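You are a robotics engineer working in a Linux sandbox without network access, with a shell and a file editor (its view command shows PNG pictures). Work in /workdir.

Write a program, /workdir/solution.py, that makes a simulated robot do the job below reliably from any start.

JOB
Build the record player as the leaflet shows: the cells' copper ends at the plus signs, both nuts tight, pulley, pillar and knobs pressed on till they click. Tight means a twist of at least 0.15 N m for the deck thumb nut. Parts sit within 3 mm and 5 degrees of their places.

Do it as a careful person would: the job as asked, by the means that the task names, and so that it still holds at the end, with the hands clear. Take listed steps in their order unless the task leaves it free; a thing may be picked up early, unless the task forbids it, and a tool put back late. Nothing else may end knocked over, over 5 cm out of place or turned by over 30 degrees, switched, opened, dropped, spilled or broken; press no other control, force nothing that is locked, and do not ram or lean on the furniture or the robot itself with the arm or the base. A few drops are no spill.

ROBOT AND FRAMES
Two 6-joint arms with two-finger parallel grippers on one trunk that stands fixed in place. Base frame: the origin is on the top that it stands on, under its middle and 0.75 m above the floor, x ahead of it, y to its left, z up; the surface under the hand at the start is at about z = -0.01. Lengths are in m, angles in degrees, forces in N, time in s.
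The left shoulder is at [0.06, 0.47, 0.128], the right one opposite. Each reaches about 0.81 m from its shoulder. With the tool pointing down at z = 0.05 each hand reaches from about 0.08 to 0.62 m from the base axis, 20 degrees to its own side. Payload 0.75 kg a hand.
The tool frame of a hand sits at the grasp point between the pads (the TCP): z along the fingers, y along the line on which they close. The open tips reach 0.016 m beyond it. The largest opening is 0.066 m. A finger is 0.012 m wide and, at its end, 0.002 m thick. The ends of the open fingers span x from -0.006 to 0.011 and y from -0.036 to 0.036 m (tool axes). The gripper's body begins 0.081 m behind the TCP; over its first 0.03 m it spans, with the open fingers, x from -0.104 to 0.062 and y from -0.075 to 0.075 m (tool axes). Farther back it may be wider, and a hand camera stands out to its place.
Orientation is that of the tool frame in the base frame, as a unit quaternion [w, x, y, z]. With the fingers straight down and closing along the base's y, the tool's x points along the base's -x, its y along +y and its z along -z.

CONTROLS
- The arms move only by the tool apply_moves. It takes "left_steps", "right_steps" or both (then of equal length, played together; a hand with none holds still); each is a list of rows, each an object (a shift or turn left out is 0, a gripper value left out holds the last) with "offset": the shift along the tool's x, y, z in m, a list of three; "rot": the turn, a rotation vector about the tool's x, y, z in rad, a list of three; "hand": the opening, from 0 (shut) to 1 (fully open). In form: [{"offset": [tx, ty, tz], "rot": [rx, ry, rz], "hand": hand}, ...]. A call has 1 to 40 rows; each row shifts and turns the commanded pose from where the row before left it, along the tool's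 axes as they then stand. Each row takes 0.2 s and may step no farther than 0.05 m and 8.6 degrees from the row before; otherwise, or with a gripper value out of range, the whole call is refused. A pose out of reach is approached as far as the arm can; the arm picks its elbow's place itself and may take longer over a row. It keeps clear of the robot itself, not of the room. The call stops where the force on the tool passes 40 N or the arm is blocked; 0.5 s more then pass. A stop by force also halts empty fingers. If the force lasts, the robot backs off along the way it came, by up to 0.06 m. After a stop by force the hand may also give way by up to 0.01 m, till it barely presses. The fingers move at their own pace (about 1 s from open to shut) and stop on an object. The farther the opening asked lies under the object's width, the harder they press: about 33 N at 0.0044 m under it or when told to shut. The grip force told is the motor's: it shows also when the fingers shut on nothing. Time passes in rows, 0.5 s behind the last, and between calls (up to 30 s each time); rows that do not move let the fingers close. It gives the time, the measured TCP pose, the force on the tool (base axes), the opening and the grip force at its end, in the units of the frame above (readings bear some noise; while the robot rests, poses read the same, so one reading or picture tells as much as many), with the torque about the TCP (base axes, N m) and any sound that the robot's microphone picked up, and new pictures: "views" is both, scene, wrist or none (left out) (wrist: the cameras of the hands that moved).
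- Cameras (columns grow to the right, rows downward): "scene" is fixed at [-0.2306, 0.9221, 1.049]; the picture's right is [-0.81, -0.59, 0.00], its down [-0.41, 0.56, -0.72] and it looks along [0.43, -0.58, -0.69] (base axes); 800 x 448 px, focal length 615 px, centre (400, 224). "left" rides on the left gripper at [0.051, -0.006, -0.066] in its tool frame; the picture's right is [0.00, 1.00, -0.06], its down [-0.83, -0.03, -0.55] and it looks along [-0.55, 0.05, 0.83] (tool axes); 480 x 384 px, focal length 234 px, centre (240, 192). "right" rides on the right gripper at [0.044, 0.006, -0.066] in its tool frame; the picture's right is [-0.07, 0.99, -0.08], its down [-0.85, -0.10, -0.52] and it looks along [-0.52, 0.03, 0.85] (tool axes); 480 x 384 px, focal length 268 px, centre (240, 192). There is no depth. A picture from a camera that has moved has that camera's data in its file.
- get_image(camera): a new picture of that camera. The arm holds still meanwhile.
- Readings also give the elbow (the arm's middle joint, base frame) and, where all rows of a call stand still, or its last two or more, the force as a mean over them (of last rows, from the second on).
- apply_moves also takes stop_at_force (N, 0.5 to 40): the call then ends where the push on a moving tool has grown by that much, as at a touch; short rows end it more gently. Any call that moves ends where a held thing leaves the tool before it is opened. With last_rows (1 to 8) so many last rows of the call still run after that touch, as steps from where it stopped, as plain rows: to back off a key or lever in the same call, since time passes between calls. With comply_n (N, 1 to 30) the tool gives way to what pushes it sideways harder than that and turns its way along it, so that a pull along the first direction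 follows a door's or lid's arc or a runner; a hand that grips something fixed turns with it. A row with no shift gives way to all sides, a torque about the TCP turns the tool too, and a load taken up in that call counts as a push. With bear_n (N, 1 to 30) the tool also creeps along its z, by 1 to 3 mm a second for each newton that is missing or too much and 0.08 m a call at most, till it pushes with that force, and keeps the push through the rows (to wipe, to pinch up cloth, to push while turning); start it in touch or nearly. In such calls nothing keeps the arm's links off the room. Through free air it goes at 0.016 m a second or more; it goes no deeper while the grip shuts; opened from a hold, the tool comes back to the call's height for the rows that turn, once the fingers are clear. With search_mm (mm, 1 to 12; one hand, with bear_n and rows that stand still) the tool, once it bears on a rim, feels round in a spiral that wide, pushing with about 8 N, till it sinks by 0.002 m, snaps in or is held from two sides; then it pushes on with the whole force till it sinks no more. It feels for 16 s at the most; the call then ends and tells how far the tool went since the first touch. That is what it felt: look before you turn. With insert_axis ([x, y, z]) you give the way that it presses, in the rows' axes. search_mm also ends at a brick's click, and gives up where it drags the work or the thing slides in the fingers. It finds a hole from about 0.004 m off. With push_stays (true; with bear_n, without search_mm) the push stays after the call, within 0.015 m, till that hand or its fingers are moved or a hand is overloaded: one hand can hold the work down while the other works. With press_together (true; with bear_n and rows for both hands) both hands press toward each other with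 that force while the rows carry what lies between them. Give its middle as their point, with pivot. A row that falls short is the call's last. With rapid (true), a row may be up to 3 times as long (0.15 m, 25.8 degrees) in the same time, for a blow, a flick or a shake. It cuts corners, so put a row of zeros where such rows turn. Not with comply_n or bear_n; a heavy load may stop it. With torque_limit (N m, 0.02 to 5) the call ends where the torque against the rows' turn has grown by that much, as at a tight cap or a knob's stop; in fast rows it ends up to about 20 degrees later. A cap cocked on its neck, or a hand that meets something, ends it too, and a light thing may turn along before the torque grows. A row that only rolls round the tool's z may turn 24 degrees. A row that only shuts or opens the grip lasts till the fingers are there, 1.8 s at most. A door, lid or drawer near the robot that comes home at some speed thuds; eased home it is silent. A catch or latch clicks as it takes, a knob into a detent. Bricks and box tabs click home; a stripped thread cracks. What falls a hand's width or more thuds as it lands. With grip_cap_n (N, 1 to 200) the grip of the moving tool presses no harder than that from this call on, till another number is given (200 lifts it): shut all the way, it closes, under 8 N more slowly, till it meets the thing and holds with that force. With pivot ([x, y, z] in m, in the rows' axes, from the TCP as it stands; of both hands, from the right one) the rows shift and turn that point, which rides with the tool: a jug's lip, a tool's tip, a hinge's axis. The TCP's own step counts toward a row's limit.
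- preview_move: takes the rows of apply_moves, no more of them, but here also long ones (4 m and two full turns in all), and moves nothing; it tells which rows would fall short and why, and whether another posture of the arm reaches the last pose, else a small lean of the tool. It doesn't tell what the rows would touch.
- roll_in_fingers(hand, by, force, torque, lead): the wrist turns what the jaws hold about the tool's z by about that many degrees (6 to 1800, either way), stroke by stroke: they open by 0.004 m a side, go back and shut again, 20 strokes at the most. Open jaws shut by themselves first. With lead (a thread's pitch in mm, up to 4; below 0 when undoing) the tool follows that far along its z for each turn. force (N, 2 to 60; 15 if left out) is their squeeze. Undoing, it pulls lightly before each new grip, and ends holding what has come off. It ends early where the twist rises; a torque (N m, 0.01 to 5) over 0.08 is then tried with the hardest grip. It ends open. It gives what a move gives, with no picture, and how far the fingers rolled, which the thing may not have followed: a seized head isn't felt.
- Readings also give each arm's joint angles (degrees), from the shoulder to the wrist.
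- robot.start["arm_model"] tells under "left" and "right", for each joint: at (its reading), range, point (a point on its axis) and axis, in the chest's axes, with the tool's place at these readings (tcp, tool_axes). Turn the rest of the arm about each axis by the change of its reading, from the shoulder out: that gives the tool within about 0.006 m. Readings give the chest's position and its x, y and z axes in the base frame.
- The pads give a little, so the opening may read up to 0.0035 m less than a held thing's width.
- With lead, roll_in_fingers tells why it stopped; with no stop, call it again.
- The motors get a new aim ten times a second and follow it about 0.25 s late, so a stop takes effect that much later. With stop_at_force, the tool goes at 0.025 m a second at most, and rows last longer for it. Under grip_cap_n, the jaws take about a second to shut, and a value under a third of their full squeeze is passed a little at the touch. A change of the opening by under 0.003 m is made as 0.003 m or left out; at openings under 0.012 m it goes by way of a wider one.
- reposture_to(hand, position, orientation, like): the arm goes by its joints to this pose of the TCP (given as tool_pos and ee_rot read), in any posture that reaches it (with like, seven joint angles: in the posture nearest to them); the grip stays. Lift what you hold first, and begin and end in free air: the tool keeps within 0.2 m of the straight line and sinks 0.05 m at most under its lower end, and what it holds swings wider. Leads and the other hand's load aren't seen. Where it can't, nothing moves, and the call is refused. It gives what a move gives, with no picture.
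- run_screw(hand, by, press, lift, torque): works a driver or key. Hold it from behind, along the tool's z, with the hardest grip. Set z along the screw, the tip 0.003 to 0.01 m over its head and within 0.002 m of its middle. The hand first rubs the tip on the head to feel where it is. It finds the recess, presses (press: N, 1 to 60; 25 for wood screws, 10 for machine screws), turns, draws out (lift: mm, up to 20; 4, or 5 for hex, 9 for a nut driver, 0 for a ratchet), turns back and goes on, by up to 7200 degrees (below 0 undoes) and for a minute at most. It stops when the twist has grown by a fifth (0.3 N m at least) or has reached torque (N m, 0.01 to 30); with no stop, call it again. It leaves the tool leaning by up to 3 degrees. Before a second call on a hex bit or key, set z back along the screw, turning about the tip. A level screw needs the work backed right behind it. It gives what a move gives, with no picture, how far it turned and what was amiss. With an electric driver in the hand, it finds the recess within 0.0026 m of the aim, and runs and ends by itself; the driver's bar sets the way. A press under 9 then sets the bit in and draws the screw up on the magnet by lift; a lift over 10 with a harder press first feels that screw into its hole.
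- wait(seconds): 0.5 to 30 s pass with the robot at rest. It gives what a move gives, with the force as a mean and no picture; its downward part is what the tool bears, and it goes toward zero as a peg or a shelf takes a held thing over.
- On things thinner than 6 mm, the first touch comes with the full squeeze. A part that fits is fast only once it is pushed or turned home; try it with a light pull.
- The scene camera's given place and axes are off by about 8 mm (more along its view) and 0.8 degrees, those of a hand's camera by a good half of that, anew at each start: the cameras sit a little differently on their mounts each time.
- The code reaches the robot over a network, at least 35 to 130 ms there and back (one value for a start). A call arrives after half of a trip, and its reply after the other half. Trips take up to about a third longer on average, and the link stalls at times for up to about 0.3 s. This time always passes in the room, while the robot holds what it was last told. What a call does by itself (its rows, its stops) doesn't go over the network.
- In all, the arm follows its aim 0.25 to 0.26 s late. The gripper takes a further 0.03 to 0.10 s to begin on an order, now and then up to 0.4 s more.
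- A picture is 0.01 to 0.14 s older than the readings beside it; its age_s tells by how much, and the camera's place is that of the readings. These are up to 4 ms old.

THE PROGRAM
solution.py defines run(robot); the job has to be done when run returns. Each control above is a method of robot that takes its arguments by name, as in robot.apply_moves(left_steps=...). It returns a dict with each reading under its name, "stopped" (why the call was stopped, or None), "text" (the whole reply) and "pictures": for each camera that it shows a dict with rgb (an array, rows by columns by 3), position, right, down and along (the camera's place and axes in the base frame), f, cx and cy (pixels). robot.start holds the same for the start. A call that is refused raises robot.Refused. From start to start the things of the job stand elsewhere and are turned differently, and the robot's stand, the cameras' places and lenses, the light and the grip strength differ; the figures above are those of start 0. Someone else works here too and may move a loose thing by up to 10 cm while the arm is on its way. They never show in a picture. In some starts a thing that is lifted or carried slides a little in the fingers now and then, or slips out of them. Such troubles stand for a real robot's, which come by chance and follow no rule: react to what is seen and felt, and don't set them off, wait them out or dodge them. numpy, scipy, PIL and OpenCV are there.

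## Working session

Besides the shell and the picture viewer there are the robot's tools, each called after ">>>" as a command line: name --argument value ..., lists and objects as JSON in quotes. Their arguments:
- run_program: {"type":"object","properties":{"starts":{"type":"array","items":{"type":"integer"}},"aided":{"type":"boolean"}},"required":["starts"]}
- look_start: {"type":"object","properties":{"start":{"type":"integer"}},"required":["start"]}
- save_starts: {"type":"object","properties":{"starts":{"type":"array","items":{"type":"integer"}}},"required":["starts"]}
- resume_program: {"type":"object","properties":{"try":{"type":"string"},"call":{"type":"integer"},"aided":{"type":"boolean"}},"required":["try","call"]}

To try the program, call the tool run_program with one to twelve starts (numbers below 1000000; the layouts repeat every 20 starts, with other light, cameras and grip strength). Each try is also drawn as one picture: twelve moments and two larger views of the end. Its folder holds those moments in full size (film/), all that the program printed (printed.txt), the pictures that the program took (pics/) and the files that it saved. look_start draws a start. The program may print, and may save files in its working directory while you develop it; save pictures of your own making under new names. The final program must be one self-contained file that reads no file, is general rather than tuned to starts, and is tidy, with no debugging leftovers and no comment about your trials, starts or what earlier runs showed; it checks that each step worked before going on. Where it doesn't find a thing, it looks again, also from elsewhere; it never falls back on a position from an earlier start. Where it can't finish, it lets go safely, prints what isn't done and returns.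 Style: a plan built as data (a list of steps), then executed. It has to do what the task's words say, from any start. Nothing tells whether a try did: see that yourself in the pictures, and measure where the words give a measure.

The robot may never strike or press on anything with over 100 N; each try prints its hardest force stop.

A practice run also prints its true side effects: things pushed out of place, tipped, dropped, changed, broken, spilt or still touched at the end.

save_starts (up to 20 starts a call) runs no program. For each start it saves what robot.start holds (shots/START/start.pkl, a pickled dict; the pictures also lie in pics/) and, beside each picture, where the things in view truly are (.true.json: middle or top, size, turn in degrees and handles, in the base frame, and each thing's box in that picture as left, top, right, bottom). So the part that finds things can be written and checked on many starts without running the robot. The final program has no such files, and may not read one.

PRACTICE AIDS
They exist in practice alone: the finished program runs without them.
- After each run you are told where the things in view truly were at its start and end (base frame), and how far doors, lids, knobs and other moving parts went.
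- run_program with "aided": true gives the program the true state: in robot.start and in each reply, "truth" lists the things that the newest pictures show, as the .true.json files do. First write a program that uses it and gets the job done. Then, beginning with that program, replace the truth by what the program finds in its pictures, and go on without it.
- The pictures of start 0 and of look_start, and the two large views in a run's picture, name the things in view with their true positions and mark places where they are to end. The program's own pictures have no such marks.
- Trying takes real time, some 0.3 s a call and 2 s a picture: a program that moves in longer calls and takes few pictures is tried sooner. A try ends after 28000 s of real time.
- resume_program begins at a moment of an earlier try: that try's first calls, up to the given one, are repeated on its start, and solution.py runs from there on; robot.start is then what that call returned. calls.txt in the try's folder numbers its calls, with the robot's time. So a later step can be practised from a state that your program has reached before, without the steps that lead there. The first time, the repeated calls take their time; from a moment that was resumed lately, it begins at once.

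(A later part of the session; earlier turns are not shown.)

>>> run_program --starts '[69,75,77,71,79,61,78,63,64,76]' --aided true

```text
start 69: the program ran to its end; ended at 1964 s after 1387 calls; force stops 0; side effects: none; picture: runs/033_start69/film.png
truly, at the start (base frame, m): record player case middle [0.37, -0.013, 0.04], turned -105.0 degrees; turntable motor middle [0.153, -0.147, 0.035], turned -103.0 degrees; small loudspeaker middle [0.033, -0.327, 0.012], turned -42.0 degrees; baby cell middle [0.194, 0.133, 0.022], turned -78.0 degrees; baby cell middle [0.108, 0.073, 0.011], turned 109.0 degrees; deck plate middle [0.392, 0.294, 0.034], turned 165.0 degrees; idler wheel middle [0.219, -0.216, 0.015], turned -103.0 degrees; turntable platter middle [0.333, -0.243, 0.022], turned -109.0 degrees; tone arm middle [0.244, 0.012, 0.019], turned 167.0 degrees; counterweight middle [0.201, 0.021, 0.019], turned 36.0 degrees; deck thumb nut middle [0.226, -0.382, 0.016], turned 179.0 degrees; deck thumb nut middle [0.357, -0.38, 0.016], turned 0.0 degrees; motor pulley middle [0.229, -0.155, 0.016], turned -103.0 degrees; tone arm pillar middle [0.204, -0.281, 0.032], turned -103.0 degrees; push-on control cap middle [0.169, -0.395, 0.006], turned -24.0 degrees; push-on control cap middle [0.368, -0.441, 0.006], turned -114.0 degrees
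truly, at the end (base frame, m): record player case middle [0.369, -0.012, 0.04], turned -104.0 degrees; deck plate middle [0.37, -0.011, 0.07], turned -104.0 degrees; idler wheel middle [0.422, -0.062, 0.068], turned -117.0 degrees; turntable platter middle [0.383, 0.02, 0.075], turned -92.0 degrees; tone arm middle [0.358, -0.114, 0.082], turned -104.0 degrees; counterweight middle [0.417, -0.129, 0.082], turned -104.0 degrees; deck thumb nut middle [0.266, -0.105, 0.064], turned -26.0 degrees; deck thumb nut middle [0.473, 0.081, 0.064], turned 151.0 degrees; motor pulley middle [0.416, -0.083, 0.068], turned 119.0 degrees; tone arm pillar middle [0.396, -0.124, 0.069], turned -107.0 degrees; push-on control cap middle [0.288, -0.026, 0.069], turned -68.0 degrees; push-on control cap middle [0.279, -0.063, 0.069], turned 3.0 degrees

start 75: the program ran to its end; ended at 1685 s after 1039 calls; force stops 0; side effects: none; picture: runs/033_start75/film.png
truly, at the start (base frame, m): record player case middle [0.433, -0.011, 0.034], turned -91.0 degrees; turntable motor middle [0.24, -0.186, 0.029], turned -89.0 degrees; small loudspeaker middle [0.228, -0.298, 0.017], turned 103.0 degrees; baby cell middle [0.298, 0.059, 0.015], turned 93.0 degrees; baby cell middle [0.247, 0.023, 0.015], turned 91.0 degrees; deck plate middle [0.371, 0.292, 0.027], turned -179.0 degrees; idler wheel middle [0.323, -0.238, 0.008], turned -89.0 degrees; turntable platter middle [0.453, -0.251, 0.015], turned -131.0 degrees; tone arm middle [0.145, 0.04, 0.003], turned -138.0 degrees; counterweight middle [0.234, -0.073, 0.012], turned -89.0 degrees; deck thumb nut middle [0.363, -0.379, 0.009], turned 169.0 degrees; deck thumb nut middle [0.479, -0.353, 0.009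], turned -16.0 degrees; motor pulley middle [0.318, -0.175, 0.009], turned -89.0 degrees; tone arm pillar middle [0.351, -0.296, 0.014], turned -117.0 degrees; push-on control cap middle [0.158, -0.372, -0.001], turned 79.0 degrees; push-on control cap middle [0.328, -0.426, -0.001], turned 76.0 degrees
truly, at the end (base frame, m): record player case middle [0.432, -0.011, 0.034], turned -90.0 degrees; deck plate middle [0.431, -0.01, 0.064], turned -90.0 degrees; idler wheel middle [0.495, -0.046, 0.062], turned -19.0 degrees; turntable platter middle [0.436, 0.024, 0.07], turned -80.0 degrees; tone arm middle [0.445, -0.115, 0.077], turned -90.0 degrees; counterweight middle [0.507, -0.115, 0.077], turned -90.0 degrees; deck thumb nut middle [0.352, -0.129, 0.058], turned -157.0 degrees; deck thumb nut middle [0.512, 0.107, 0.058], turned -5.0 degrees; motor pulley middle [0.496, -0.071, 0.062], turned -71.0 degrees; tone arm pillar middle [0.484, -0.115, 0.063], turned -39.0 degrees; push-on control cap middle [0.353, -0.045, 0.063], turned -105.0 degrees; push-on control cap middle [0.353, -0.084, 0.063], turned 116.0 degrees

start 77: the program ran to its end; ended at 2004 s after 1304 calls; force stops 0; side effects: none; picture: runs/033_start77/film.png
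truly, at the start (base frame, m): record player case middle [0.417, -0.015, 0.039], turned -84.0 degrees; turntable motor middle [0.255, -0.23, 0.034], turned -84.0 degrees; small loudspeaker middle [0.329, -0.41, 0.022], turned 97.0 degrees; baby cell middle [0.178, 0.06, 0.021], turned -171.0 degrees; baby cell middle [0.17, -0.052, 0.016], turned 179.0 degrees; deck plate middle [0.334, 0.262, 0.033], turned -174.0 degrees; idler wheel middle [0.344, -0.275, 0.013], turned -84.0 degrees; turntable platter middle [0.472, -0.244, 0.02], turned 9.0 degrees; tone arm middle [0.289, -0.044, 0.017], turned -174.0 degrees; counterweight middle [0.127, -0.006, 0.005], turned 67.0 degrees; deck thumb nut middle [0.404, -0.424, 0.014], turned 104.0 degrees; deck thumb nut middle [0.45, -0.426, 0.014], turned -155.0 degrees; motor pulley middle [0.332, -0.212, 0.014], turned -84.0 degrees; tone arm pillar middle [0.324, -0.343, 0.028], turned -127.0 degrees; push-on control cap middle [0.17, -0.345, 0.004], turned -48.0 degrees; push-on control cap middle [0.555, -0.376, 0.016], turned -10.0 degrees
truly, at the end (base frame, m): record player case middle [0.415, -0.014, 0.039], turned -83.0 degrees; deck plate middle [0.414, -0.014, 0.07], turned -83.0 degrees; idler wheel middle [0.483, -0.043, 0.068], turned -8.0 degrees; turntable platter middle [0.415, 0.021, 0.075], turned 27.0 degrees; tone arm middle [0.441, -0.117, 0.082], turned -83.0 degrees; counterweight middle [0.503, -0.109, 0.082], turned -82.0 degrees; deck thumb nut middle [0.349, -0.143, 0.064], turned -75.0 degrees; deck thumb nut middle [0.48, 0.114, 0.064], turned -122.0 degrees; motor pulley middle [0.486, -0.066, 0.068], turned -68.0 degrees; tone arm pillar middle [0.481, -0.112, 0.069], turned -119.0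 degrees; push-on control cap middle [0.341, -0.059, 0.069], turned -46.0 degrees; push-on control cap middle [0.346, -0.098, 0.069], turned 36.0 degrees

start 71: the program ran to its end; ended at 2580 s after 1642 calls; force stops 0; side effects: none; picture: runs/033_start71/film.png
truly, at the start (base frame, m): record player case middle [0.41, 0.043, 0.034], turned -96.0 degrees; turntable motor middle [0.2, -0.139, 0.029], turned -98.0 degrees; small loudspeaker middle [0.125, -0.217, 0.006], turned -109.0 degrees; baby cell middle [0.147, 0.124, 0.004], turned 138.0 degrees; baby cell middle [0.148, 0.075, 0.004], turned 61.0 degrees; deck plate middle [0.396, 0.318, 0.028], turned 172.0 degrees; idler wheel middle [0.267, -0.225, 0.008], turned -104.0 degrees; turntable platter middle [0.398, -0.208, 0.016], turned -75.0 degrees; tone arm middle [0.278, 0.033, 0.012], turned 172.0 degrees; counterweight middle [0.291, 0.149, 0.012], turned 17.0 degrees; deck thumb nut middle [0.315, -0.397, -0.002], turned -51.0 degrees; deck thumb nut middle [0.455, -0.362, 0.009], turned 113.0 degrees; motor pulley middle [0.279, -0.14, 0.009], turned -98.0 degrees; tone arm pillar middle [0.293, -0.263, 0.023], turned 153.0 degrees; push-on control cap middle [0.15, -0.353, 0.011], turned 36.0 degrees; push-on control cap middle [0.273, -0.338, 0.011], turned 100.0 degrees
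truly, at the end (base frame, m): record player case middle [0.409, 0.044, 0.034], turned -95.0 degrees; turntable motor middle [0.468, -0.021, 0.039], turned -145.0 degrees; deck plate middle [0.408, 0.045, 0.065], turned -95.0 degrees; idler wheel middle [0.469, 0.002, 0.063], turned -148.0 degrees; turntable platter middle [0.417, 0.079, 0.07], turned -130.0 degrees; tone arm middle [0.395, -0.059, 0.077], turned 91.0 degrees; counterweight middle [0.475, -0.055, 0.061], turned 85.0 degrees; deck thumb nut middle [0.5, 0.156, 0.059], turned 9.0 degrees; deck thumb nut middle [0.319, -0.067, 0.059], turned -178.0 degrees; motor pulley middle [0.468, -0.021, 0.063], turned -147.0 degrees; tone arm pillar middle [0.452, -0.065, 0.064], turned 141.0 degrees; push-on control cap middle [0.324, -0.022, 0.064], turned -58.0 degrees; push-on control cap middle [0.327, 0.017, 0.064], turned 176.0 degrees

start 79: the program ran to its end; ended at 2354 s after 1608 calls; force stops 0; side effects: none; picture: runs/033_start79/film.png
truly, at the start (base frame, m): record player case middle [0.437, 0.02, 0.037], turned -96.0 degrees; turntable motor middle [0.245, -0.171, 0.032], turned -88.0 degrees; small loudspeaker middle [0.176, -0.363, 0.008], turned -62.0 degrees; baby cell middle [0.156, 0.102, 0.007], turned 103.0 degrees; baby cell middle [0.202, 0.031, 0.018], turned -91.0 degrees; deck plate middle [0.362, 0.317, 0.03], turned -178.0 degrees; idler wheel middle [0.499, -0.356, 0.011], turned -124.0 degrees; turntable platter middle [0.473, -0.226, 0.018], turned 74.0 degrees; tone arm middle [0.293, 0.013, 0.015], turned -178.0 degrees; counterweight middle [0.293, 0.144, 0.015], turned 82.0 degrees; deck thumb nut middle [0.36, -0.373, 0.012], turned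 36.0 degrees; deck thumb nut middle [0.532, -0.363, 0.012], turned 38.0 degrees; motor pulley middle [0.324, -0.158, 0.012], turned -88.0 degrees; tone arm pillar middle [0.345, -0.263, 0.018], turned 83.0 degrees; push-on control cap middle [0.302, -0.427, 0.002], turned 146.0 degrees; push-on control cap middle [0.501, -0.404, 0.002], turned 144.0 degrees
truly, at the end (base frame, m): record player case middle [0.436, 0.022, 0.037], turned -96.0 degrees; turntable motor middle [0.494, -0.045, 0.042], turned -146.0 degrees; deck plate middle [0.436, 0.023, 0.068], turned -96.0 degrees; idler wheel middle [0.497, -0.02, 0.066], turned -120.0 degrees; turntable platter middle [0.444, 0.057, 0.073], turned 63.0 degrees; tone arm middle [0.439, -0.085, 0.081], turned -95.0 degrees; counterweight middle [0.503, -0.091, 0.08], turned -95.0 degrees; deck thumb nut middle [0.344, -0.09, 0.062], turned 145.0 degrees; deck thumb nut middle [0.529, 0.133, 0.062], turned 117.0 degrees; motor pulley middle [0.494, -0.045, 0.066], turned -145.0 degrees; tone arm pillar middle [0.479, -0.089, 0.067], turned -54.0 degrees; push-on control cap middle [0.353, -0.004, 0.067], turned -59.0 degrees; push-on control cap middle [0.349, -0.044, 0.067], turned -72.0 degrees

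start 61: the program ran to its end; ended at 1868 s after 1137 calls; force stops 0; side effects: none; picture: runs/033_start61/film.png
truly, at the start (base frame, m): record player case middle [0.36, -0.003, 0.032], turned -101.0 degrees; turntable motor middle [0.148, -0.153, 0.027], turned -103.0 degrees; small loudspeaker middle [0.135, -0.229, 0.015], turned -103.0 degrees; baby cell middle [0.136, 0.177, 0.003], turned -40.0 degrees; baby cell middle [0.128, 0.102, 0.003], turned 74.0 degrees; deck plate middle [0.377, 0.273, 0.026], turned 168.0 degrees; idler wheel middle [0.215, -0.222, 0.007], turned -103.0 degrees; turntable platter middle [0.321, -0.241, 0.014], turned 120.0 degrees; tone arm middle [0.238, 0.007, 0.011], turned 167.0 degrees; counterweight middle [0.32, 0.167, 0.011], turned 167.0 degrees; deck thumb nut middle [0.282, -0.368, 0.008], turned 71.0 degrees; deck thumb nut middle [0.316, -0.377, 0.008], turned -98.0 degrees; motor pulley middle [0.224, -0.161, 0.008], turned -103.0 degrees; tone arm pillar middle [0.224, -0.289, 0.021], turned -172.0 degrees; push-on control cap middle [0.091, -0.354, 0.01], turned -34.0 degrees; push-on control cap middle [0.215, -0.372, 0.01], turned -97.0 degrees
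truly, at the end (base frame, m): record player case middle [0.358, -0.001, 0.032], turned -100.0 degrees; deck plate middle [0.357, 0.0, 0.062], turned -100.0 degrees; idler wheel middle [0.412, -0.046, 0.06], turned -93.0 degrees; turntable platter middle [0.368, 0.033, 0.067], turned 100.0 degrees; tone arm middle [0.352, -0.103, 0.074], turned -100.0 degrees; counterweight middle [0.412, -0.114, 0.074], turned -100.0 degrees; deck thumb nut middle [0.26, -0.101, 0.056], turned 27.0 degrees; deck thumb nut middle [0.456, 0.099, 0.056], turned 94.0 degrees; motor pulley middle [0.409, -0.07, 0.06], turned -111.0 degrees; tone arm pillar middle [0.39, -0.11, 0.061], turned -147.0 degrees; push-on control cap middle [0.269, -0.057, 0.061], turned 46.0 degrees; push-on control cap middle [0.276, -0.019, 0.061], turned -27.0 degrees

start 78: the program ran to its end; ended at 2169 s after 1362 calls; force stops 0; side effects: none; picture: runs/033_start78/film.png
truly, at the start (base frame, m): record player case middle [0.461, -0.015, 0.038], turned 103.0 degrees; turntable motor middle [0.279, -0.212, 0.033], turned -84.0 degrees; small loudspeaker middle [0.294, -0.457, 0.013], turned -11.0 degrees; baby cell middle [0.256, 0.132, 0.019], turned -91.0 degrees; baby cell middle [0.188, -0.004, 0.014], turned 14.0 degrees; deck plate middle [0.358, 0.284, 0.031], turned -174.0 degrees; idler wheel middle [0.387, -0.224, 0.012], turned 67.0 degrees; turntable platter middle [0.507, -0.253, 0.019], turned 26.0 degrees; tone arm middle [0.313, -0.024, 0.016], turned -174.0 degrees; counterweight middle [0.179, 0.126, 0.004], turned 175.0 degrees; deck thumb nut middle [0.421, -0.358, 0.013], turned -26.0 degrees; deck thumb nut middle [0.51, -0.374, 0.013], turned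 22.0 degrees; motor pulley middle [0.356, -0.193, 0.013], turned -84.0 degrees; tone arm pillar middle [0.369, -0.3, 0.026], turned 152.0 degrees; push-on control cap middle [0.217, -0.372, 0.003], turned 136.0 degrees; push-on control cap middle [0.473, -0.432, 0.005], turned -54.0 degrees
truly, at the end (base frame, m): record player case middle [0.459, -0.015, 0.038], turned 103.0 degrees; turntable motor middle [0.382, 0.03, 0.043], turned -138.0 degrees; deck plate middle [0.46, -0.015, 0.069], turned 103.0 degrees; idler wheel middle [0.388, 0.005, 0.067], turned 80.0 degrees; turntable platter middle [0.463, -0.05, 0.074], turned 56.0 degrees; tone arm middle [0.421, 0.085, 0.082], turned 104.0 degrees; counterweight middle [0.36, 0.07, 0.081], turned 104.0 degrees; deck thumb nut middle [0.51, 0.121, 0.063], turned -122.0 degrees; deck thumb nut middle [0.408, -0.15, 0.063], turned -106.0 degrees; motor pulley middle [0.382, 0.03, 0.067], turned -103.0 degrees; tone arm pillar middle [0.383, 0.076, 0.068], turned 127.0 degrees; push-on control cap middle [0.519, 0.076, 0.068], turned 139.0 degrees; push-on control cap middle [0.528, 0.037, 0.068], turned 108.0 degrees

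start 63: the program ran to its end; ended at 1844 s after 1127 calls; force stops 0; side effects: none; picture: runs/033_start63/film.png
truly, at the start (base frame, m): record player case middle [0.391, 0.032, 0.037], turned -81.0 degrees; turntable motor middle [0.188, -0.149, 0.032], turned -92.0 degrees; small loudspeaker middle [0.095, -0.253, 0.008], turned -69.0 degrees; baby cell middle [0.101, 0.108, 0.007], turned -62.0 degrees; baby cell middle [0.206, 0.056, 0.019], turned 88.0 degrees; deck plate middle [0.35, 0.303, 0.03], turned -174.0 degrees; idler wheel middle [0.268, -0.205, 0.011], turned -92.0 degrees; turntable platter middle [0.388, -0.246, 0.018], turned 123.0 degrees; tone arm middle [0.248, 0.026, 0.015], turned 178.0 degrees; counterweight middle [0.137, 0.107, 0.002], turned -116.0 degrees; deck thumb nut middle [0.328, -0.37, 0.012], turned 92.0 degrees; deck thumb nut middle [0.448, -0.35, 0.012], turned -161.0 degrees; motor pulley middle [0.265, -0.143, 0.012], turned -92.0 degrees; tone arm pillar middle [0.265, -0.272, 0.029], turned 108.0 degrees; push-on control cap middle [0.197, -0.336, 0.014], turned -74.0 degrees; push-on control cap middle [0.279, -0.359, 0.014], turned -123.0 degrees
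truly, at the end (base frame, m): record player case middle [0.388, 0.032, 0.037], turned -82.0 degrees; deck plate middle [0.388, 0.032, 0.067], turned -82.0 degrees; idler wheel middle [0.456, 0.006, 0.065], turned -24.0 degrees; turntable platter middle [0.388, 0.066, 0.072], turned -5.0 degrees; tone arm middle [0.416, -0.068, 0.08], turned -81.0 degrees; counterweight middle [0.477, -0.059, 0.081], turned 98.0 degrees; deck thumb nut middle [0.327, -0.095, 0.061], turned 37.0 degrees; deck thumb nut middle [0.449, 0.158, 0.061], turned 140.0 degrees; motor pulley middle [0.459, -0.017, 0.065], turned -124.0 degrees; tone arm pillar middle [0.455, -0.063, 0.067], turned 90.0 degrees; push-on control cap middle [0.317, -0.013, 0.066], turned 34.0 degrees; push-on control cap middle [0.323, -0.05, 0.066], turned -24.0 degrees

start 64: the program ran to its end; ended at 1914 s after 1253 calls; force stops 0; side effects: none; picture: runs/033_start64/film.png
truly, at the start (base frame, m): record player case middle [0.426, 0.004, 0.039], turned -94.0 degrees; turntable motor middle [0.236, -0.163, 0.034], turned -91.0 degrees; small loudspeaker middle [0.169, -0.372, 0.011], turned -69.0 degrees; baby cell middle [0.248, 0.12, 0.021], turned 89.0 degrees; baby cell middle [0.248, 0.04, 0.021], turned 89.0 degrees; deck plate middle [0.372, 0.315, 0.033], turned 4.0 degrees; idler wheel middle [0.316, -0.216, 0.014], turned -91.0 degrees; turntable platter middle [0.438, -0.259, 0.021], turned -41.0 degrees; tone arm middle [0.175, 0.105, 0.006], turned 4.0 degrees; counterweight middle [0.233, -0.054, 0.017], turned -91.0 degrees; deck thumb nut middle [0.347, -0.348, 0.015], turned 84.0 degrees; deck thumb nut middle [0.424, -0.426, 0.003], turned -49.0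 degrees; motor pulley middle [0.312, -0.155, 0.015], turned -91.0 degrees; tone arm pillar middle [0.316, -0.282, 0.031], turned 18.0 degrees; push-on control cap middle [0.238, -0.312, 0.017], turned 75.0 degrees; push-on control cap middle [0.468, -0.432, 0.005], turned 179.0 degrees
truly, at the end (base frame, m): record player case middle [0.425, 0.005, 0.039], turned -94.0 degrees; deck plate middle [0.424, 0.006, 0.069], turned -93.0 degrees; idler wheel middle [0.484, -0.033, 0.067], turned -125.0 degrees; turntable platter middle [0.43, 0.039, 0.074], turned 175.0 degrees; tone arm middle [0.432, -0.097, 0.081], turned -94.0 degrees; counterweight middle [0.492, -0.101, 0.08], turned -94.0 degrees; deck thumb nut middle [0.34, -0.106, 0.063], turned 115.0 degrees; deck thumb nut middle [0.509, 0.115, 0.063], turned -13.0 degrees; motor pulley middle [0.484, -0.057, 0.067], turned -111.0 degrees; tone arm pillar middle [0.47, -0.099, 0.068], turned -149.0 degrees; push-on control cap middle [0.346, -0.024, 0.068], turned -160.0 degrees; push-on control cap middle [0.344, -0.062, 0.068], turned -147.0 degrees

start 76: the program ran to its end; ended at 1885 s after 1215 calls; force stops 0; side effects: none; picture: runs/033_start76/film.png
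truly, at the start (base frame, m): record player case middle [0.402, 0.003, 0.037], turned -105.0 degrees; turntable motor middle [0.181, -0.135, 0.032], turned -100.0 degrees; small loudspeaker middle [0.066, -0.267, 0.008], turned 169.0 degrees; baby cell middle [0.253, 0.202, 0.019], turned 165.0 degrees; baby cell middle [0.12, 0.113, 0.007], turned -41.0 degrees; deck plate middle [0.382, 0.325, 0.03], turned 165.0 degrees; idler wheel middle [0.254, -0.202, 0.011], turned -100.0 degrees; turntable platter middle [0.363, -0.221, 0.018], turned -13.0 degrees; tone arm middle [0.264, 0.035, 0.015], turned 170.0 degrees; counterweight middle [0.186, 0.075, 0.015], turned 161.0 degrees; deck thumb nut middle [0.339, -0.381, 0.012], turned 111.0 degrees; deck thumb nut middle [0.374, -0.354, 0.012], turned 119.0 degrees; motor pulley middle [0.26, -0.138, 0.012], turned -100.0 degrees; tone arm pillar middle [0.264, -0.263, 0.019], turned -10.0 degrees; push-on control cap middle [0.178, -0.376, 0.002], turned 140.0 degrees; push-on control cap middle [0.428, -0.423, 0.002], turned 25.0 degrees
truly, at the end (base frame, m): record player case middle [0.4, 0.005, 0.037], turned -104.0 degrees; deck plate middle [0.4, 0.005, 0.068], turned -105.0 degrees; idler wheel middle [0.453, -0.047, 0.066], turned -124.0 degrees; turntable platter middle [0.413, 0.038, 0.073], turned -38.0 degrees; tone arm middle [0.387, -0.1, 0.08], turned -106.0 degrees; counterweight middle [0.447, -0.117, 0.08], turned 74.0 degrees; deck thumb nut middle [0.508, 0.1, 0.062], turned -22.0 degrees; deck thumb nut middle [0.292, -0.091, 0.062], turned -42.0 degrees; motor pulley middle [0.448, -0.07, 0.066], turned -114.0 degrees; tone arm pillar middle [0.425, -0.111, 0.067], turned -33.0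 degrees; push-on control cap middle [0.315, -0.009, 0.067], turned 63.0 degrees; push-on control cap middle [0.305, -0.047, 0.067], turned 71.0 degrees
```

```bash
cd /workdir && python3 dev/brief.py 033 2>&1 | cut -c1-220 | head -120
```

```text
[61] 5:T.04,T.06,T.28,T.26 | 6:T.05,T.05,T.28,T.26 | 7:FAIL pillar 0.10#120,seek True [13.1 -50.7 -7.8]#124,pill 0.37 mv0 t90#126,pickr45,p3 | 8:p3,noclick | 10:pickr45 | 14:put | 15:END 1137 t 1867.9 cpu 225
[63] 2:!the cell is not where it was,FAIL cell 0.06#56,seek True [2.8 30.3 -0.1]#60 | 5:T.09,T.07,T.27,T.27 | 6:T.05,T.26,T.29 | 14:pickl45,p4,heard: pop,FAIL deck 0.41#177,seek True [-0.3 0.5 -0.1]#181,FAIL deck 0.41#18
[64] 0:!the speaker is not where it was,FAIL speaker 0.09#42,seek True [-70.5 70.0 -1.9]#46 | 5:T.07,T.05,T.04,T.27 | 6:T.03,T.05,T.04,T.14,T.25 | 7:!the fingers missed the pillar | 15:END 1253 t 1914.3 cpu 182
[69] 1:the held thing left the tool,!stopped in row 11 (right hand): the held thing left the tool; the comm,FAIL motor 0.11#49,seek True [-124.5 -7.4 -20.0]#53,pickr37,moto 0.35 mv1 t0#60 | 4:p3 | 5:p7,T.05,T.07,T.29,T.2
[71] 5:p4,T.04,T.07,T.28,T.29 | 6:T.02,T.04,T.04,T.27,T.26 | 11:FAIL idler 0.00#138,seek True [8.9 41.2 -0.6]#142 | 14:put,NOTIN,p4,heard: pop,coun 0.27 mv6 t90#175,!the counterweight is not where it was,coun 0.66 mv4 t9
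[75] 5:T.05,T.27,T.28 | 6:T.06,T.29,T.27 | 7:pill 0.35 mv1 t90#118,pickr38 | 9:knob 0.27 mv1 t0#128,put | 10:knob 0.36 mv0 t0#137,p3 | 15:END 1039 t 1684.8 cpu 199
[76] 1:p5 | 5:T.05,T.27,T.27 | 6:T.09,T.09,T.08,T.09,T.26 | 7:pill 0.44 mv1 t79#123,put,pickr45 | 9:knob 0.30 mv1 t0#137,put | 15:END 1215 t 1884.5 cpu 206
[77] 3:cell 0.73 mv3 t109#61 | 5:T.03,T.03,T.07,T.31,T.29 | 6:p4,T.06,T.04,T.06,T.29 | 8:p3 | 9:noclick | 14:pickr14,pickr15,pickr14,pickr14 | 15:END 1304 t 2004.1 cpu 211
[78] 0:spea 0.40 mv0 t58#37,put | 2:cell 0.71 mv0 t72#55 | 3:put,!the cell is not where it was,FAIL cell 0.12#74,seek True [-12.7 36.9 -0.4]#78 | 4:pickl45 | 5:T.04,T.04,T.05,T.26,T.30 | 6:T.06,T.03,T.25 | 8:NOTIN,p5 | 9
[79] 1:FAIL motor 0.18#44,seek True [34.7 -89.1 -0.3]#48 | 5:T.04,T.03,T.08,T.27,T.32 | 6:T.07,T.05,T.05,T.29,T.28 | 7:pill 0.31 mv1 t82#124,put,pickr45 | 8:NOTIN,NOTIN,p4,noclick,pickr21,NOTIN,p4 | 9:knob 0.37 mv0 t0#14
```

```bash
cd /workdir && awk '/^STEP 13/{f=1} f' runs/033_start71/out.txt | grep -v '^      c' | cut -c1-170 | head -150
```

```text
STEP 13 tone arm on the pillar and in its rest call 1074 t 1555.8 real 3039
  measure tone arm  0.61 moved [-0.1 0.6 -0.1] tilt 0 pic 158
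    follow [-0.5 0.5 -0.1] 0.21 pic 159
  picked right lean 4 off [0.4 -0.1 -0.7] w 16.4/17.6 33N
    grip moved [-0.1 -0.1 0.0] [-0.2 -0.2 0.3] pic 160
    sight deck 0.71 [0.4 -0.1 0.0]
    grip moved [0.1 -0.0 0.1] [-0.0 -0.1 0.0] pic 161
    sight deck 0.71 [-0.1 0.2 0.4]
  IN pecks 1 at [-0.6 -0.1 -5.7] lean 5
  bore 7.0  went 9.6 left 2.3 F 12
    sight deck 0.67 [-0.2 -0.3 -0.2]
  measure tone arm  0.59 moved [0.3 0.1 1.4] tilt 1 pic 163
  rise -0.3
  truth tone arm [107.7 13.5 76.8] tilt 0 yaw -95.0 case [0.409, 0.044] -95.0
>> Done: tone arm on the pillar and in its rest
STEP 14 counterweight on the tone arm call 1111 t 1616.7 real 3171
  measure counterweight  0.57 moved [-0.4 -0.1 -0.0] tilt 90 pic 165
    follow [0.1 0.1 0.5] 0.34 pic 166
  picked left lean 11 off [-0.0 0.1 -0.8] w 15.4/17.6 33N
  put down at [223.8 15.6 11.4] tilt 90
    grip moved [-0.3 0.1 -0.1] [0.0 -0.2 0.0] pic 167
  measure counterweight  0.65 moved [-0.1 -0.2 0.6] tilt 90 pic 169
    follow [0.1 0.1 0.1] 0.33 pic 170
  picked right lean 8 off [1.1 0.0 2.5] w 15.3/17.6 33N
    grip moved [-1.0 -0.2 -0.1] [-0.0 0.2 -0.2] pic 171
    sight deck 0.83 [0.7 -0.2 -0.7]
    sight tone arm 0.50 [-1.1 -0.0 0.0]
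    grip moved [0.0 -0.0 -0.0] [-0.0 0.0 -0.0] pic 172
    sight deck 0.78 [-0.1 0.1 0.1]
    sight tone arm 0.58 [0.4 -0.1 0.1]
  NOT IN pecks 8 at [-0.4 2.3 -6.0] lean 14
    grip moved [0.0 0.0 -0.1] [-0.0 0.1 -0.0] pic 173
    sight deck 0.77 [0.3 -0.2 -0.3]
    sight tone arm 0.51 [-0.3 0.3 0.0]
  IN pecks 4 at [-15.6 6.7 -10.1] lean 14
   TEXT heard: pop
    sight deck 0.72 [-0.8 0.3 0.7]
  measure counterweight  0.27 moved [6.1 -2.3 -5.3] tilt 90 pic 175
>> counterweight on the tone arm: the counterweight is not where it was; looking again
  measure deck  0.48 moved [0.8 0.0 0.4] tilt 0 pic 178
    sight deck 0.60 [-0.5 0.2 -0.2]
  measure counterweight  0.66 moved [-0.5 4.2 -0.3] tilt 90 pic 180
    follow [0.1 0.1 0.1] 0.29 pic 181
  picked right lean 13 off [0.6 -0.1 -0.3] w 16.0/17.6 33N
    grip moved [-0.3 -0.1 -0.0] [-0.0 -0.4 0.0] pic 182
    sight deck 0.68 [-1.1 0.4 -0.6]
    sight tone arm 0.27 [1.8 1.3 0.1]
    grip moved [0.2 -0.1 -0.0] [0.0 0.1 -0.0] pic 183
    sight deck 0.72 [-0.9 -0.0 -0.5]
    sight tone arm 0.20 [0.0 -0.0 0.0]
  IN pecks 1 at [-15.5 0.8 -0.2] lean 14
    sight deck 0.63 [2.1 -0.3 1.0]
  measure counterweight  0.48 moved [-4.7 -3.2 -9.3] tilt 93 pic 185
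>> counterweight on the tone arm: the counterweight is not where it was; looking again
  measure deck  0.49 moved [0.3 -0.6 0.3] tilt 0 pic 188
  find_again counterweight True moved [2.0 3.2 -8.0] pic 192
    sight deck 0.71 [-0.1 0.6 -0.2]
  measure counterweight  0.43 moved [0.3 -0.0 0.6] tilt 90 pic 194
    follow [-0.3 0.2 -0.1] 0.20 pic 195
   TEXT heard: snap
>> counterweight on the tone arm: the fingers missed the counterweight; looking again
  measure deck  0.48 moved [0.3 -0.3 0.2] tilt 0 pic 197
    sight deck 0.66 [-0.3 0.4 -0.2]
  measure counterweight FAILED 0.10 moved [0.0 0.0 0.0] tilt 90 pic 199
  find_again counterweight True moved [-0.7 -17.5 -1.0] pic 203
    sight deck 0.68 [0.1 -0.4 -0.1]
  measure counterweight  0.80 moved [-0.2 -0.2 0.5] tilt 90 pic 205
    follow [0.2 0.0 0.1] 0.21 pic 206
  picked right lean 22 off [1.2 0.1 -0.2] w 16.4/17.6 34N
    grip moved [0.1 -0.1 0.0] [0.0 -0.2 -0.1] pic 207
    sight deck 0.66 [-0.7 0.9 -0.6]
    sight tone arm 0.22 [0.0 0.0 0.0]
    grip moved [0.1 -0.0 -0.1] [0.0 0.2 0.0] pic 208
    sight deck 0.62 [-0.8 -0.1 -0.2]
    sight tone arm 0.16 [0.0 -0.0 0.0]
  IN pecks 2 at [-8.2 -3.0 -0.3] lean 13
    sight deck 0.65 [2.0 -0.2 0.9]
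  measure counterweight  0.74 moved [4.2 2.7 -14.6] tilt 90 pic 210
    follow [0.1 0.1 -0.0] 0.30 pic 211
  picked right lean 17 off [1.4 0.1 -1.4] w 16.0/17.6 33N
    grip moved [0.1 -0.1 0.0] [0.0 0.0 -0.0] pic 212
    sight deck 0.76 [-0.3 0.4 -0.3]
    sight tone arm 0.23 [-0.0 0.0 0.0]
    grip moved [0.0 -0.1 -0.0] [-0.0 0.0 0.0] pic 213
    sight deck 0.83 [0.2 0.1 0.5]
    sight tone arm 0.16 [0.0 -0.0 0.0]
  IN pecks 1 at [-17.2 2.4 -1.8] lean 18
    sight deck 0.68 [0.2 -0.4 -0.0]
  measure counterweight  0.27 moved [6.5 7.2 -5.8] tilt 90 pic 215
>> counterweight on the tone arm: the counterweight is not where it was; looking again
  measure deck  0.48 moved [0.4 -0.0 0.1] tilt 0 pic 218
  find_again counterweight True moved [3.7 8.0 -9.4] pic 222
    sight deck 0.76 [-0.5 -0.1 -0.3]
  measure counterweight  0.61 moved [-0.3 0.3 -0.6] tilt 90 pic 224
    follow [0.0 -0.3 0.1] 0.28 pic 225
  picked right lean 25 off [-0.4 -0.0 0.0] w 16.4/17.6 33N
    grip moved [0.6 0.0 0.1] [0.0 -0.3 -0.1] pic 226
    sight deck 0.72 [-0.2 0.8 -0.5]
    sight tone arm 0.22 [0.0 -0.0 0.0]
    grip moved [0.1 -0.0 0.1] [-0.0 -0.0 0.0] pic 227
    sight deck 0.76 [0.3 0.0 0.7]
    sight tone arm 0.14 [-0.0 -0.0 0.0]
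  IN pecks 1 at [-18.9 2.9 -2.1] lean 19
    sight deck 0.68 [-0.0 -0.6 -0.1]
  measure counterweight  0.71 moved [-0.3 1.8 -15.1] tilt 90 pic 229
    follow [-0.1 0.3 -0.0] 0.36 pic 230
  picked right lean 17 off [-0.5 0.0 0.1] w 15.8/17.6 33N
    grip moved [0.7 -0.0 -0.0] [0.0 0.3 -0.0] pic 231
    sight deck 0.77 [-0.4 0.4 -0.6]
    sight tone arm 0.19 [-0.0 -0.0 0.0]
    grip moved [0.4 0.1 0.1] [-0.0 -0.1 0.0] pic 232
    sight deck 0.80 [0.2 0.2 0.7]
    sight tone arm 0.20 [0.0 -0.0 0.0]
  IN pecks 1 at [-18.4 1.2 0.9] lean 18
    sight deck 0.67 [0.3 -0.4 0.2]
  measure counterweight FAILED 0.20 moved [0.0 0.0 0.0] tilt 89 pic 234
  find_again counterweight True moved [1.5 17.3 -18.4] pic 238
    sight deck 0.68 [-0.1 -0.2 -0.0]
  measure counterweight  0.69 moved [-0.2 -0.5 0.3] tilt 90 pic 240
    follow [0.3 0.6 -0.2] 0.22 pic 241
  picked right lean 25 off [0.1 -0.0 -1.1] w 16.4/17.6 32N
    grip moved [0.1 -0.2 -0.1] [0.0 -0.3 0.1] pic 242
    sight deck 0.76 [-0.2 0.1 0.5]
    sight tone arm 0.13 [0.0 -0.0 0.0]
    grip moved [0.1 -0.0 -0.1] [-0.0 0.1 -0.0] pic 243
    sight deck 0.75 [-0.5 -0.0 -0.3]
    sight tone arm 0.11 [-0.0 -0.0 0.0]
  IN pecks 1 at [-16.3 2.2 -1.9] lean 18
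    sight deck 0.67 [0.7 0.0 -0.5]
  measure counterweight  0.75 moved [2.0 5.5 -14.8] tilt 90 pic 245
    follow [-0.0 0.8 0.1] 0.22 pic 246
  picked right lean 17 off [-0.4 -0.0 1.0] w 15.5/17.6 33N
    grip moved [0.7 -0.1 -0.0] [0.0 0.5 -0.0] pic 247
    sight deck 0.76 [-0.7 0.4 -0.6]
    sight tone arm 0.22 [-0.0 -0.0 0.0]
    grip moved [0.2 -0.0 0.0] [-0.0 0.5 0.0] pic 248
    sight deck 0.81 [0.5 -0.0 0.8]
    sight tone arm 0.19 [-0.0 -0.0 0.0]
  IN pecks 1 at [-15.8 2.0 -0.2] lean 18
    sight deck 0.69 [0.2 -0.3 0.0]
  measure counterweight  0.69 moved [0.3 2.2 -16.5] tilt 90 pic 250
    follow [0.0 0.3 -0.1] 0.04 pic 251
  picked right lean 23 off [0.6 0.1 0.1] w 15.4/17.6 33N
    grip moved [0.1 -0.0 -0.2] [-0.0 0.9 0.1] pic 252
    sight deck 0.78 [-0.3 0.4 -0.6]
    sight tone arm 0.23 [-0.0 -0.0 0.0]
    grip moved [0.1 -0.0 -0.1] [-0.1 0.5 0.1] pic 253
    sight deck 0.88 [0.0 0.1 0.4]
    sight tone arm 0.20 [-0.0 -0.0 0.0]
  IN pecks 1 at [-18.4 2.4 -1.4] lean 23
```

```bash
cd /workdir && awk '/^STEP 14/{f=1} f' runs/033_start71/out.txt | sed -n 1,200p | awk '/^      c/{printf "%s ", $0; next} {print ""; print}' | sed 's/      c //g' | grep -v '^$' | cut -c1-2600 | head -40
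```

```text
STEP 14 counterweight on the tone arm call 1111 t 1616.7 real 3171
  measure counterweight  0.57 moved [-0.4 -0.1 -0.0] tilt 90 pic 165
    follow [0.1 0.1 0.5] 0.34 pic 166
  picked left lean 11 off [-0.0 0.1 -0.8] w 15.4/17.6 33N
  put down at [223.8 15.6 11.4] tilt 90
    grip moved [-0.3 0.1 -0.1] [0.0 -0.2 0.0] pic 167
[-0.3 0.7 -3.4] 0 2 [-1.2 0.4 -5.0] 0 6 [-1.1 0.3 -5.1] 0 5 [-1.2 0.3 -5.1] +2 10 [-1.1 0.3 -5.0] 0 5 
  measure counterweight  0.65 moved [-0.1 -0.2 0.6] tilt 90 pic 169
    follow [0.1 0.1 0.1] 0.33 pic 170
  picked right lean 8 off [1.1 0.0 2.5] w 15.3/17.6 33N
    grip moved [-1.0 -0.2 -0.1] [-0.0 0.2 -0.2] pic 171
    sight deck 0.83 [0.7 -0.2 -0.7]
    sight tone arm 0.50 [-1.1 -0.0 0.0]
    grip moved [0.0 -0.0 -0.0] [-0.0 0.0 -0.0] pic 172
    sight deck 0.78 [-0.1 0.1 0.1]
    sight tone arm 0.58 [0.4 -0.1 0.1]
[7.9 -1.8 2.0] 0 -2 [6.3 -0.5 1.8] 0 1 [4.7 -0.7 -0.2] 0 -0 [2.7 -0.5 -2.5] 0 1 [1.5 -0.8 -2.9] 0 0 [-0.8 -1.7 -2.0] 0 -0 [-0.9 -2.0 -1.8] 0 -0 [3.1 -0.6 3.2] 0 -2 [7.1 0.1 3.1] 0 -1 [9.4 0.3 2.4] 0 -2 [9.1 -0.4 -0.8] 0 0 [5.9 -0.0 -0.7] 0 1 [2.9 -0.2 -2.1] 0 1 [1.2 1.1 -2.2] 0 -0 [-0.7 0.5 -1.6] 0 -0 [-0.9 -0.2 -1.5] 0 -1 [2.6 -0.2 3.2] 0 -2 [6.2 0.1 2.0] 0 -2 [8.2 -0.1 1.2] 0 -2 [6.7 -0.5 0.9] 0 -0 [5.2 -0.5 -1.2] 0 0 [3.0 -0.5 -2.0] 0 1 [1.8 -0.8 -2.3] 0 -1 [0.0 1.1 -2.1] 0 1 [-0.9 -0.5 -1.5] 0 1 [-1.1 -1.7 -0.7] 0 0 [3.9 1.1 2.1] 0 -3 [7.4 0.1 2.6] 0 -1 [9.6 0.3 1.8] 0 -2 [7.0 0.4 0.6] 0 -3 [5.5 1.0 -2.8] 0 1 [2.7 1.0 -3.2] 0 0 [2.1 0.9 -2.2] 0 0 [-0.7 0.8 -2.8] 0 1 [-0.8 0.4 -2.7] 0 -0 [3.6 0.7 1.2] 0 -2 [6.5 0.1 1.3] 0 -2 [9.1 0.6 0.6] 0 -2 [8.6 1.8 0.4] 0 -0 [6.4 1.4 -3.0] 0 0 [3.9 0.8 -3.6] 0 0 [2.2 1.9 -3.6] 0 -1 [1.7 1.8 -3.4] 0 -0 [-0.5 1.8 -3.4] 0 0 [-0.7 0.5 -3.1] 0 0 [4.4 1.1 0.4] 0 -2 [6.2 2.4 0.1] 0 0 [9.4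 1.6 0.3] 0 -2 [7.3 1.6 -3.8] 0 0 [6.4 1.2 -4.5] 0 1 [2.9 1.7 -4.6] 0 0 [1.3 2.1 -4.8] 0 0 [-0.2 2.6 -4.8] 0 1 [-0.5 0.9 -4.1] 0 0 [5.8 2.6 -1.0] 0 1 [7.6 0.8 -0.6] 0 -3 [9.6 0.5 -0.1] 0 -3 [8.0 1.1 -1.9] 0 -0 [5.4 2.1 -5.8] 0 1 [2.5 1.6 -4.4] 0 0 [0.6 1.8 -4.3] 0 1 [-0.4 1.6 -5.1] 0 -0 [-0.5 1.5 -5.2] 0 -1 [3.5 3.0 -2.4] 0 -3 [6.3 1.8 -2.2] 0 -2 [9.9 0.9 -2.2] 0 -0 [6.7 2.4 -5.6] 0 0 [5.3 2.1 -5.9] 0 -1 [3.2 2.0 -5.3] 0 0 [2.0 2.1 -5.9] 0 1 [-0.3 2.8 -6.1] 0 0 [-0.4 2.3 -6.0] 0 1 
  NOT IN pecks 8 at [-0.4 2.3 -6.0] lean 14
    grip moved [0.0 0.0 -0.1] [-0.0 0.1 -0.0] pic 173
    sight deck 0.77 [0.3 -0.2 -0.3]
    sight tone arm 0.51 [-0.3 0.3 0.0]
[5.3 3.6 -8.6] 0 -1 [3.4 3.9 -7.3] 0 1 [2.3 3.1 -8.1] 0 0 [0.1 3.9 -8.0] 0 -0 [-0.5 3.0 -8.0] 0 0 [5.1 2.6 -3.3] 0 -2 [7.1 2.4 -3.5] 0 -3 [9.6 2.5 -3.8] 0 -2 [8.1 1.9 -6.0] 0 1 [6.6 2.7 -6.5] 0 -1 [4.6 2.4 -6.6] 0 0 [4.0 3.2 -6.4] 0 -1 [1.8 3.8 -7.0] 0 -1 [-0.4 3.0 -6.7] 0 1 [-0.4 2.8 -6.7] 0 0 [5.6 2.5 -5.0] 0 -2 [8.1 2.5 -5.3] 0 -3 [10.2 2.3 -6.0] 0 -2 [9.1 2.5 -7.0] 0 -1 [7.8 2.8 -7.3] 0 -1 [4.3 3.4 -7.7] 0 1 [3.3 3.6 -7.8] 0 -0 [2.2 3.3 -7.7] 0 -1 [-0.4 3.3 -7.9] 0 -0 [-0.4 2.8 -7.4] 0 0 [6.3 4.0 -5.7] 0 1 [7.0 2.6 -5.8] 0 -2 [9.9 2.9 -5.8] 0 -1 [8.6 2.1 -6.1] 0 -1 [7.0 3.5 -8.5] 0 1 [3.4 4.3 -7.7] 0 1 [2.0 4.1 -8.7] 0 0 [-0.4 5.1 -8.7] 0 0 [-2.2 5.2 -8.6] 0 0 [-4.8 5.4 -8.6] 0 -0 [-7.0 5.4 -9.1] 0 -2 [-9.7 5.5 -9.7] 0 0 [-12.6 6.3 -8.9] 0 0 [-15.6 6.7 -10.1] 0 0 
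  IN pecks 4 at [-15.6 6.7 -10.1] lean 14
[-13.6 9.7 -10.7] 0 -0 [-9.1 11.0 -14.2] 0 -1 
   TEXT heard: pop
    sight deck 0.72 [-0.8 0.3 0.7]
  measure counterweight  0.27 moved [6.1 -2.3 -5.3] tilt 90 pic 175
>> counterweight on the tone arm: the counterweight is not where it was; looking again
  measure deck  0.48 moved [0.8 0.0 0.4] tilt 0 pic 178
    sight deck 0.60 [-0.5 0.2 -0.2]
  measure counterweight  0.66 moved [-0.5 4.2 -0.3] tilt 90 pic 180
    follow [0.1 0.1 0.1] 0.29 pic 181
  picked right lean 13 off [0.6 -0.1 -0.3] w 16.0/17.6 33N
    grip moved [-0.3 -0.1 -0.0] [-0.0 -0.4 0.0] pic 182
    sight deck 0.68 [-1.1 0.4 -0.6]
    sight tone arm 0.27 [1.8 1.3 0.1]
    grip moved [0.2 -0.1 -0.0] [0.0 0.1 -0.0] pic 183
    sight deck 0.72 [-0.9 -0.0 -0.5]
    sight tone arm 0.20 [0.0 -0.0 0.0]
[4.3 -2.3 -4.4] 0 -1 [3.5 -1.0 0.8] 0 -0 [1.7 -0.4 0.7] 0 1 [0.4 0.0 0.8] 0 -0 [-1.8 0.1 0.4] 0 -1 [-4.4 -0.5 0.7] 0 0 [-6.5 -0.2 0.2] 0 -0 [-8.7 -0.1 0.3] 0 0 [-11.6 -0.4 -0.9] 0 0 [-13.9 0.1 -1.0] 0 0 [-15.5 0.8 -0.2] 0 -0 
```

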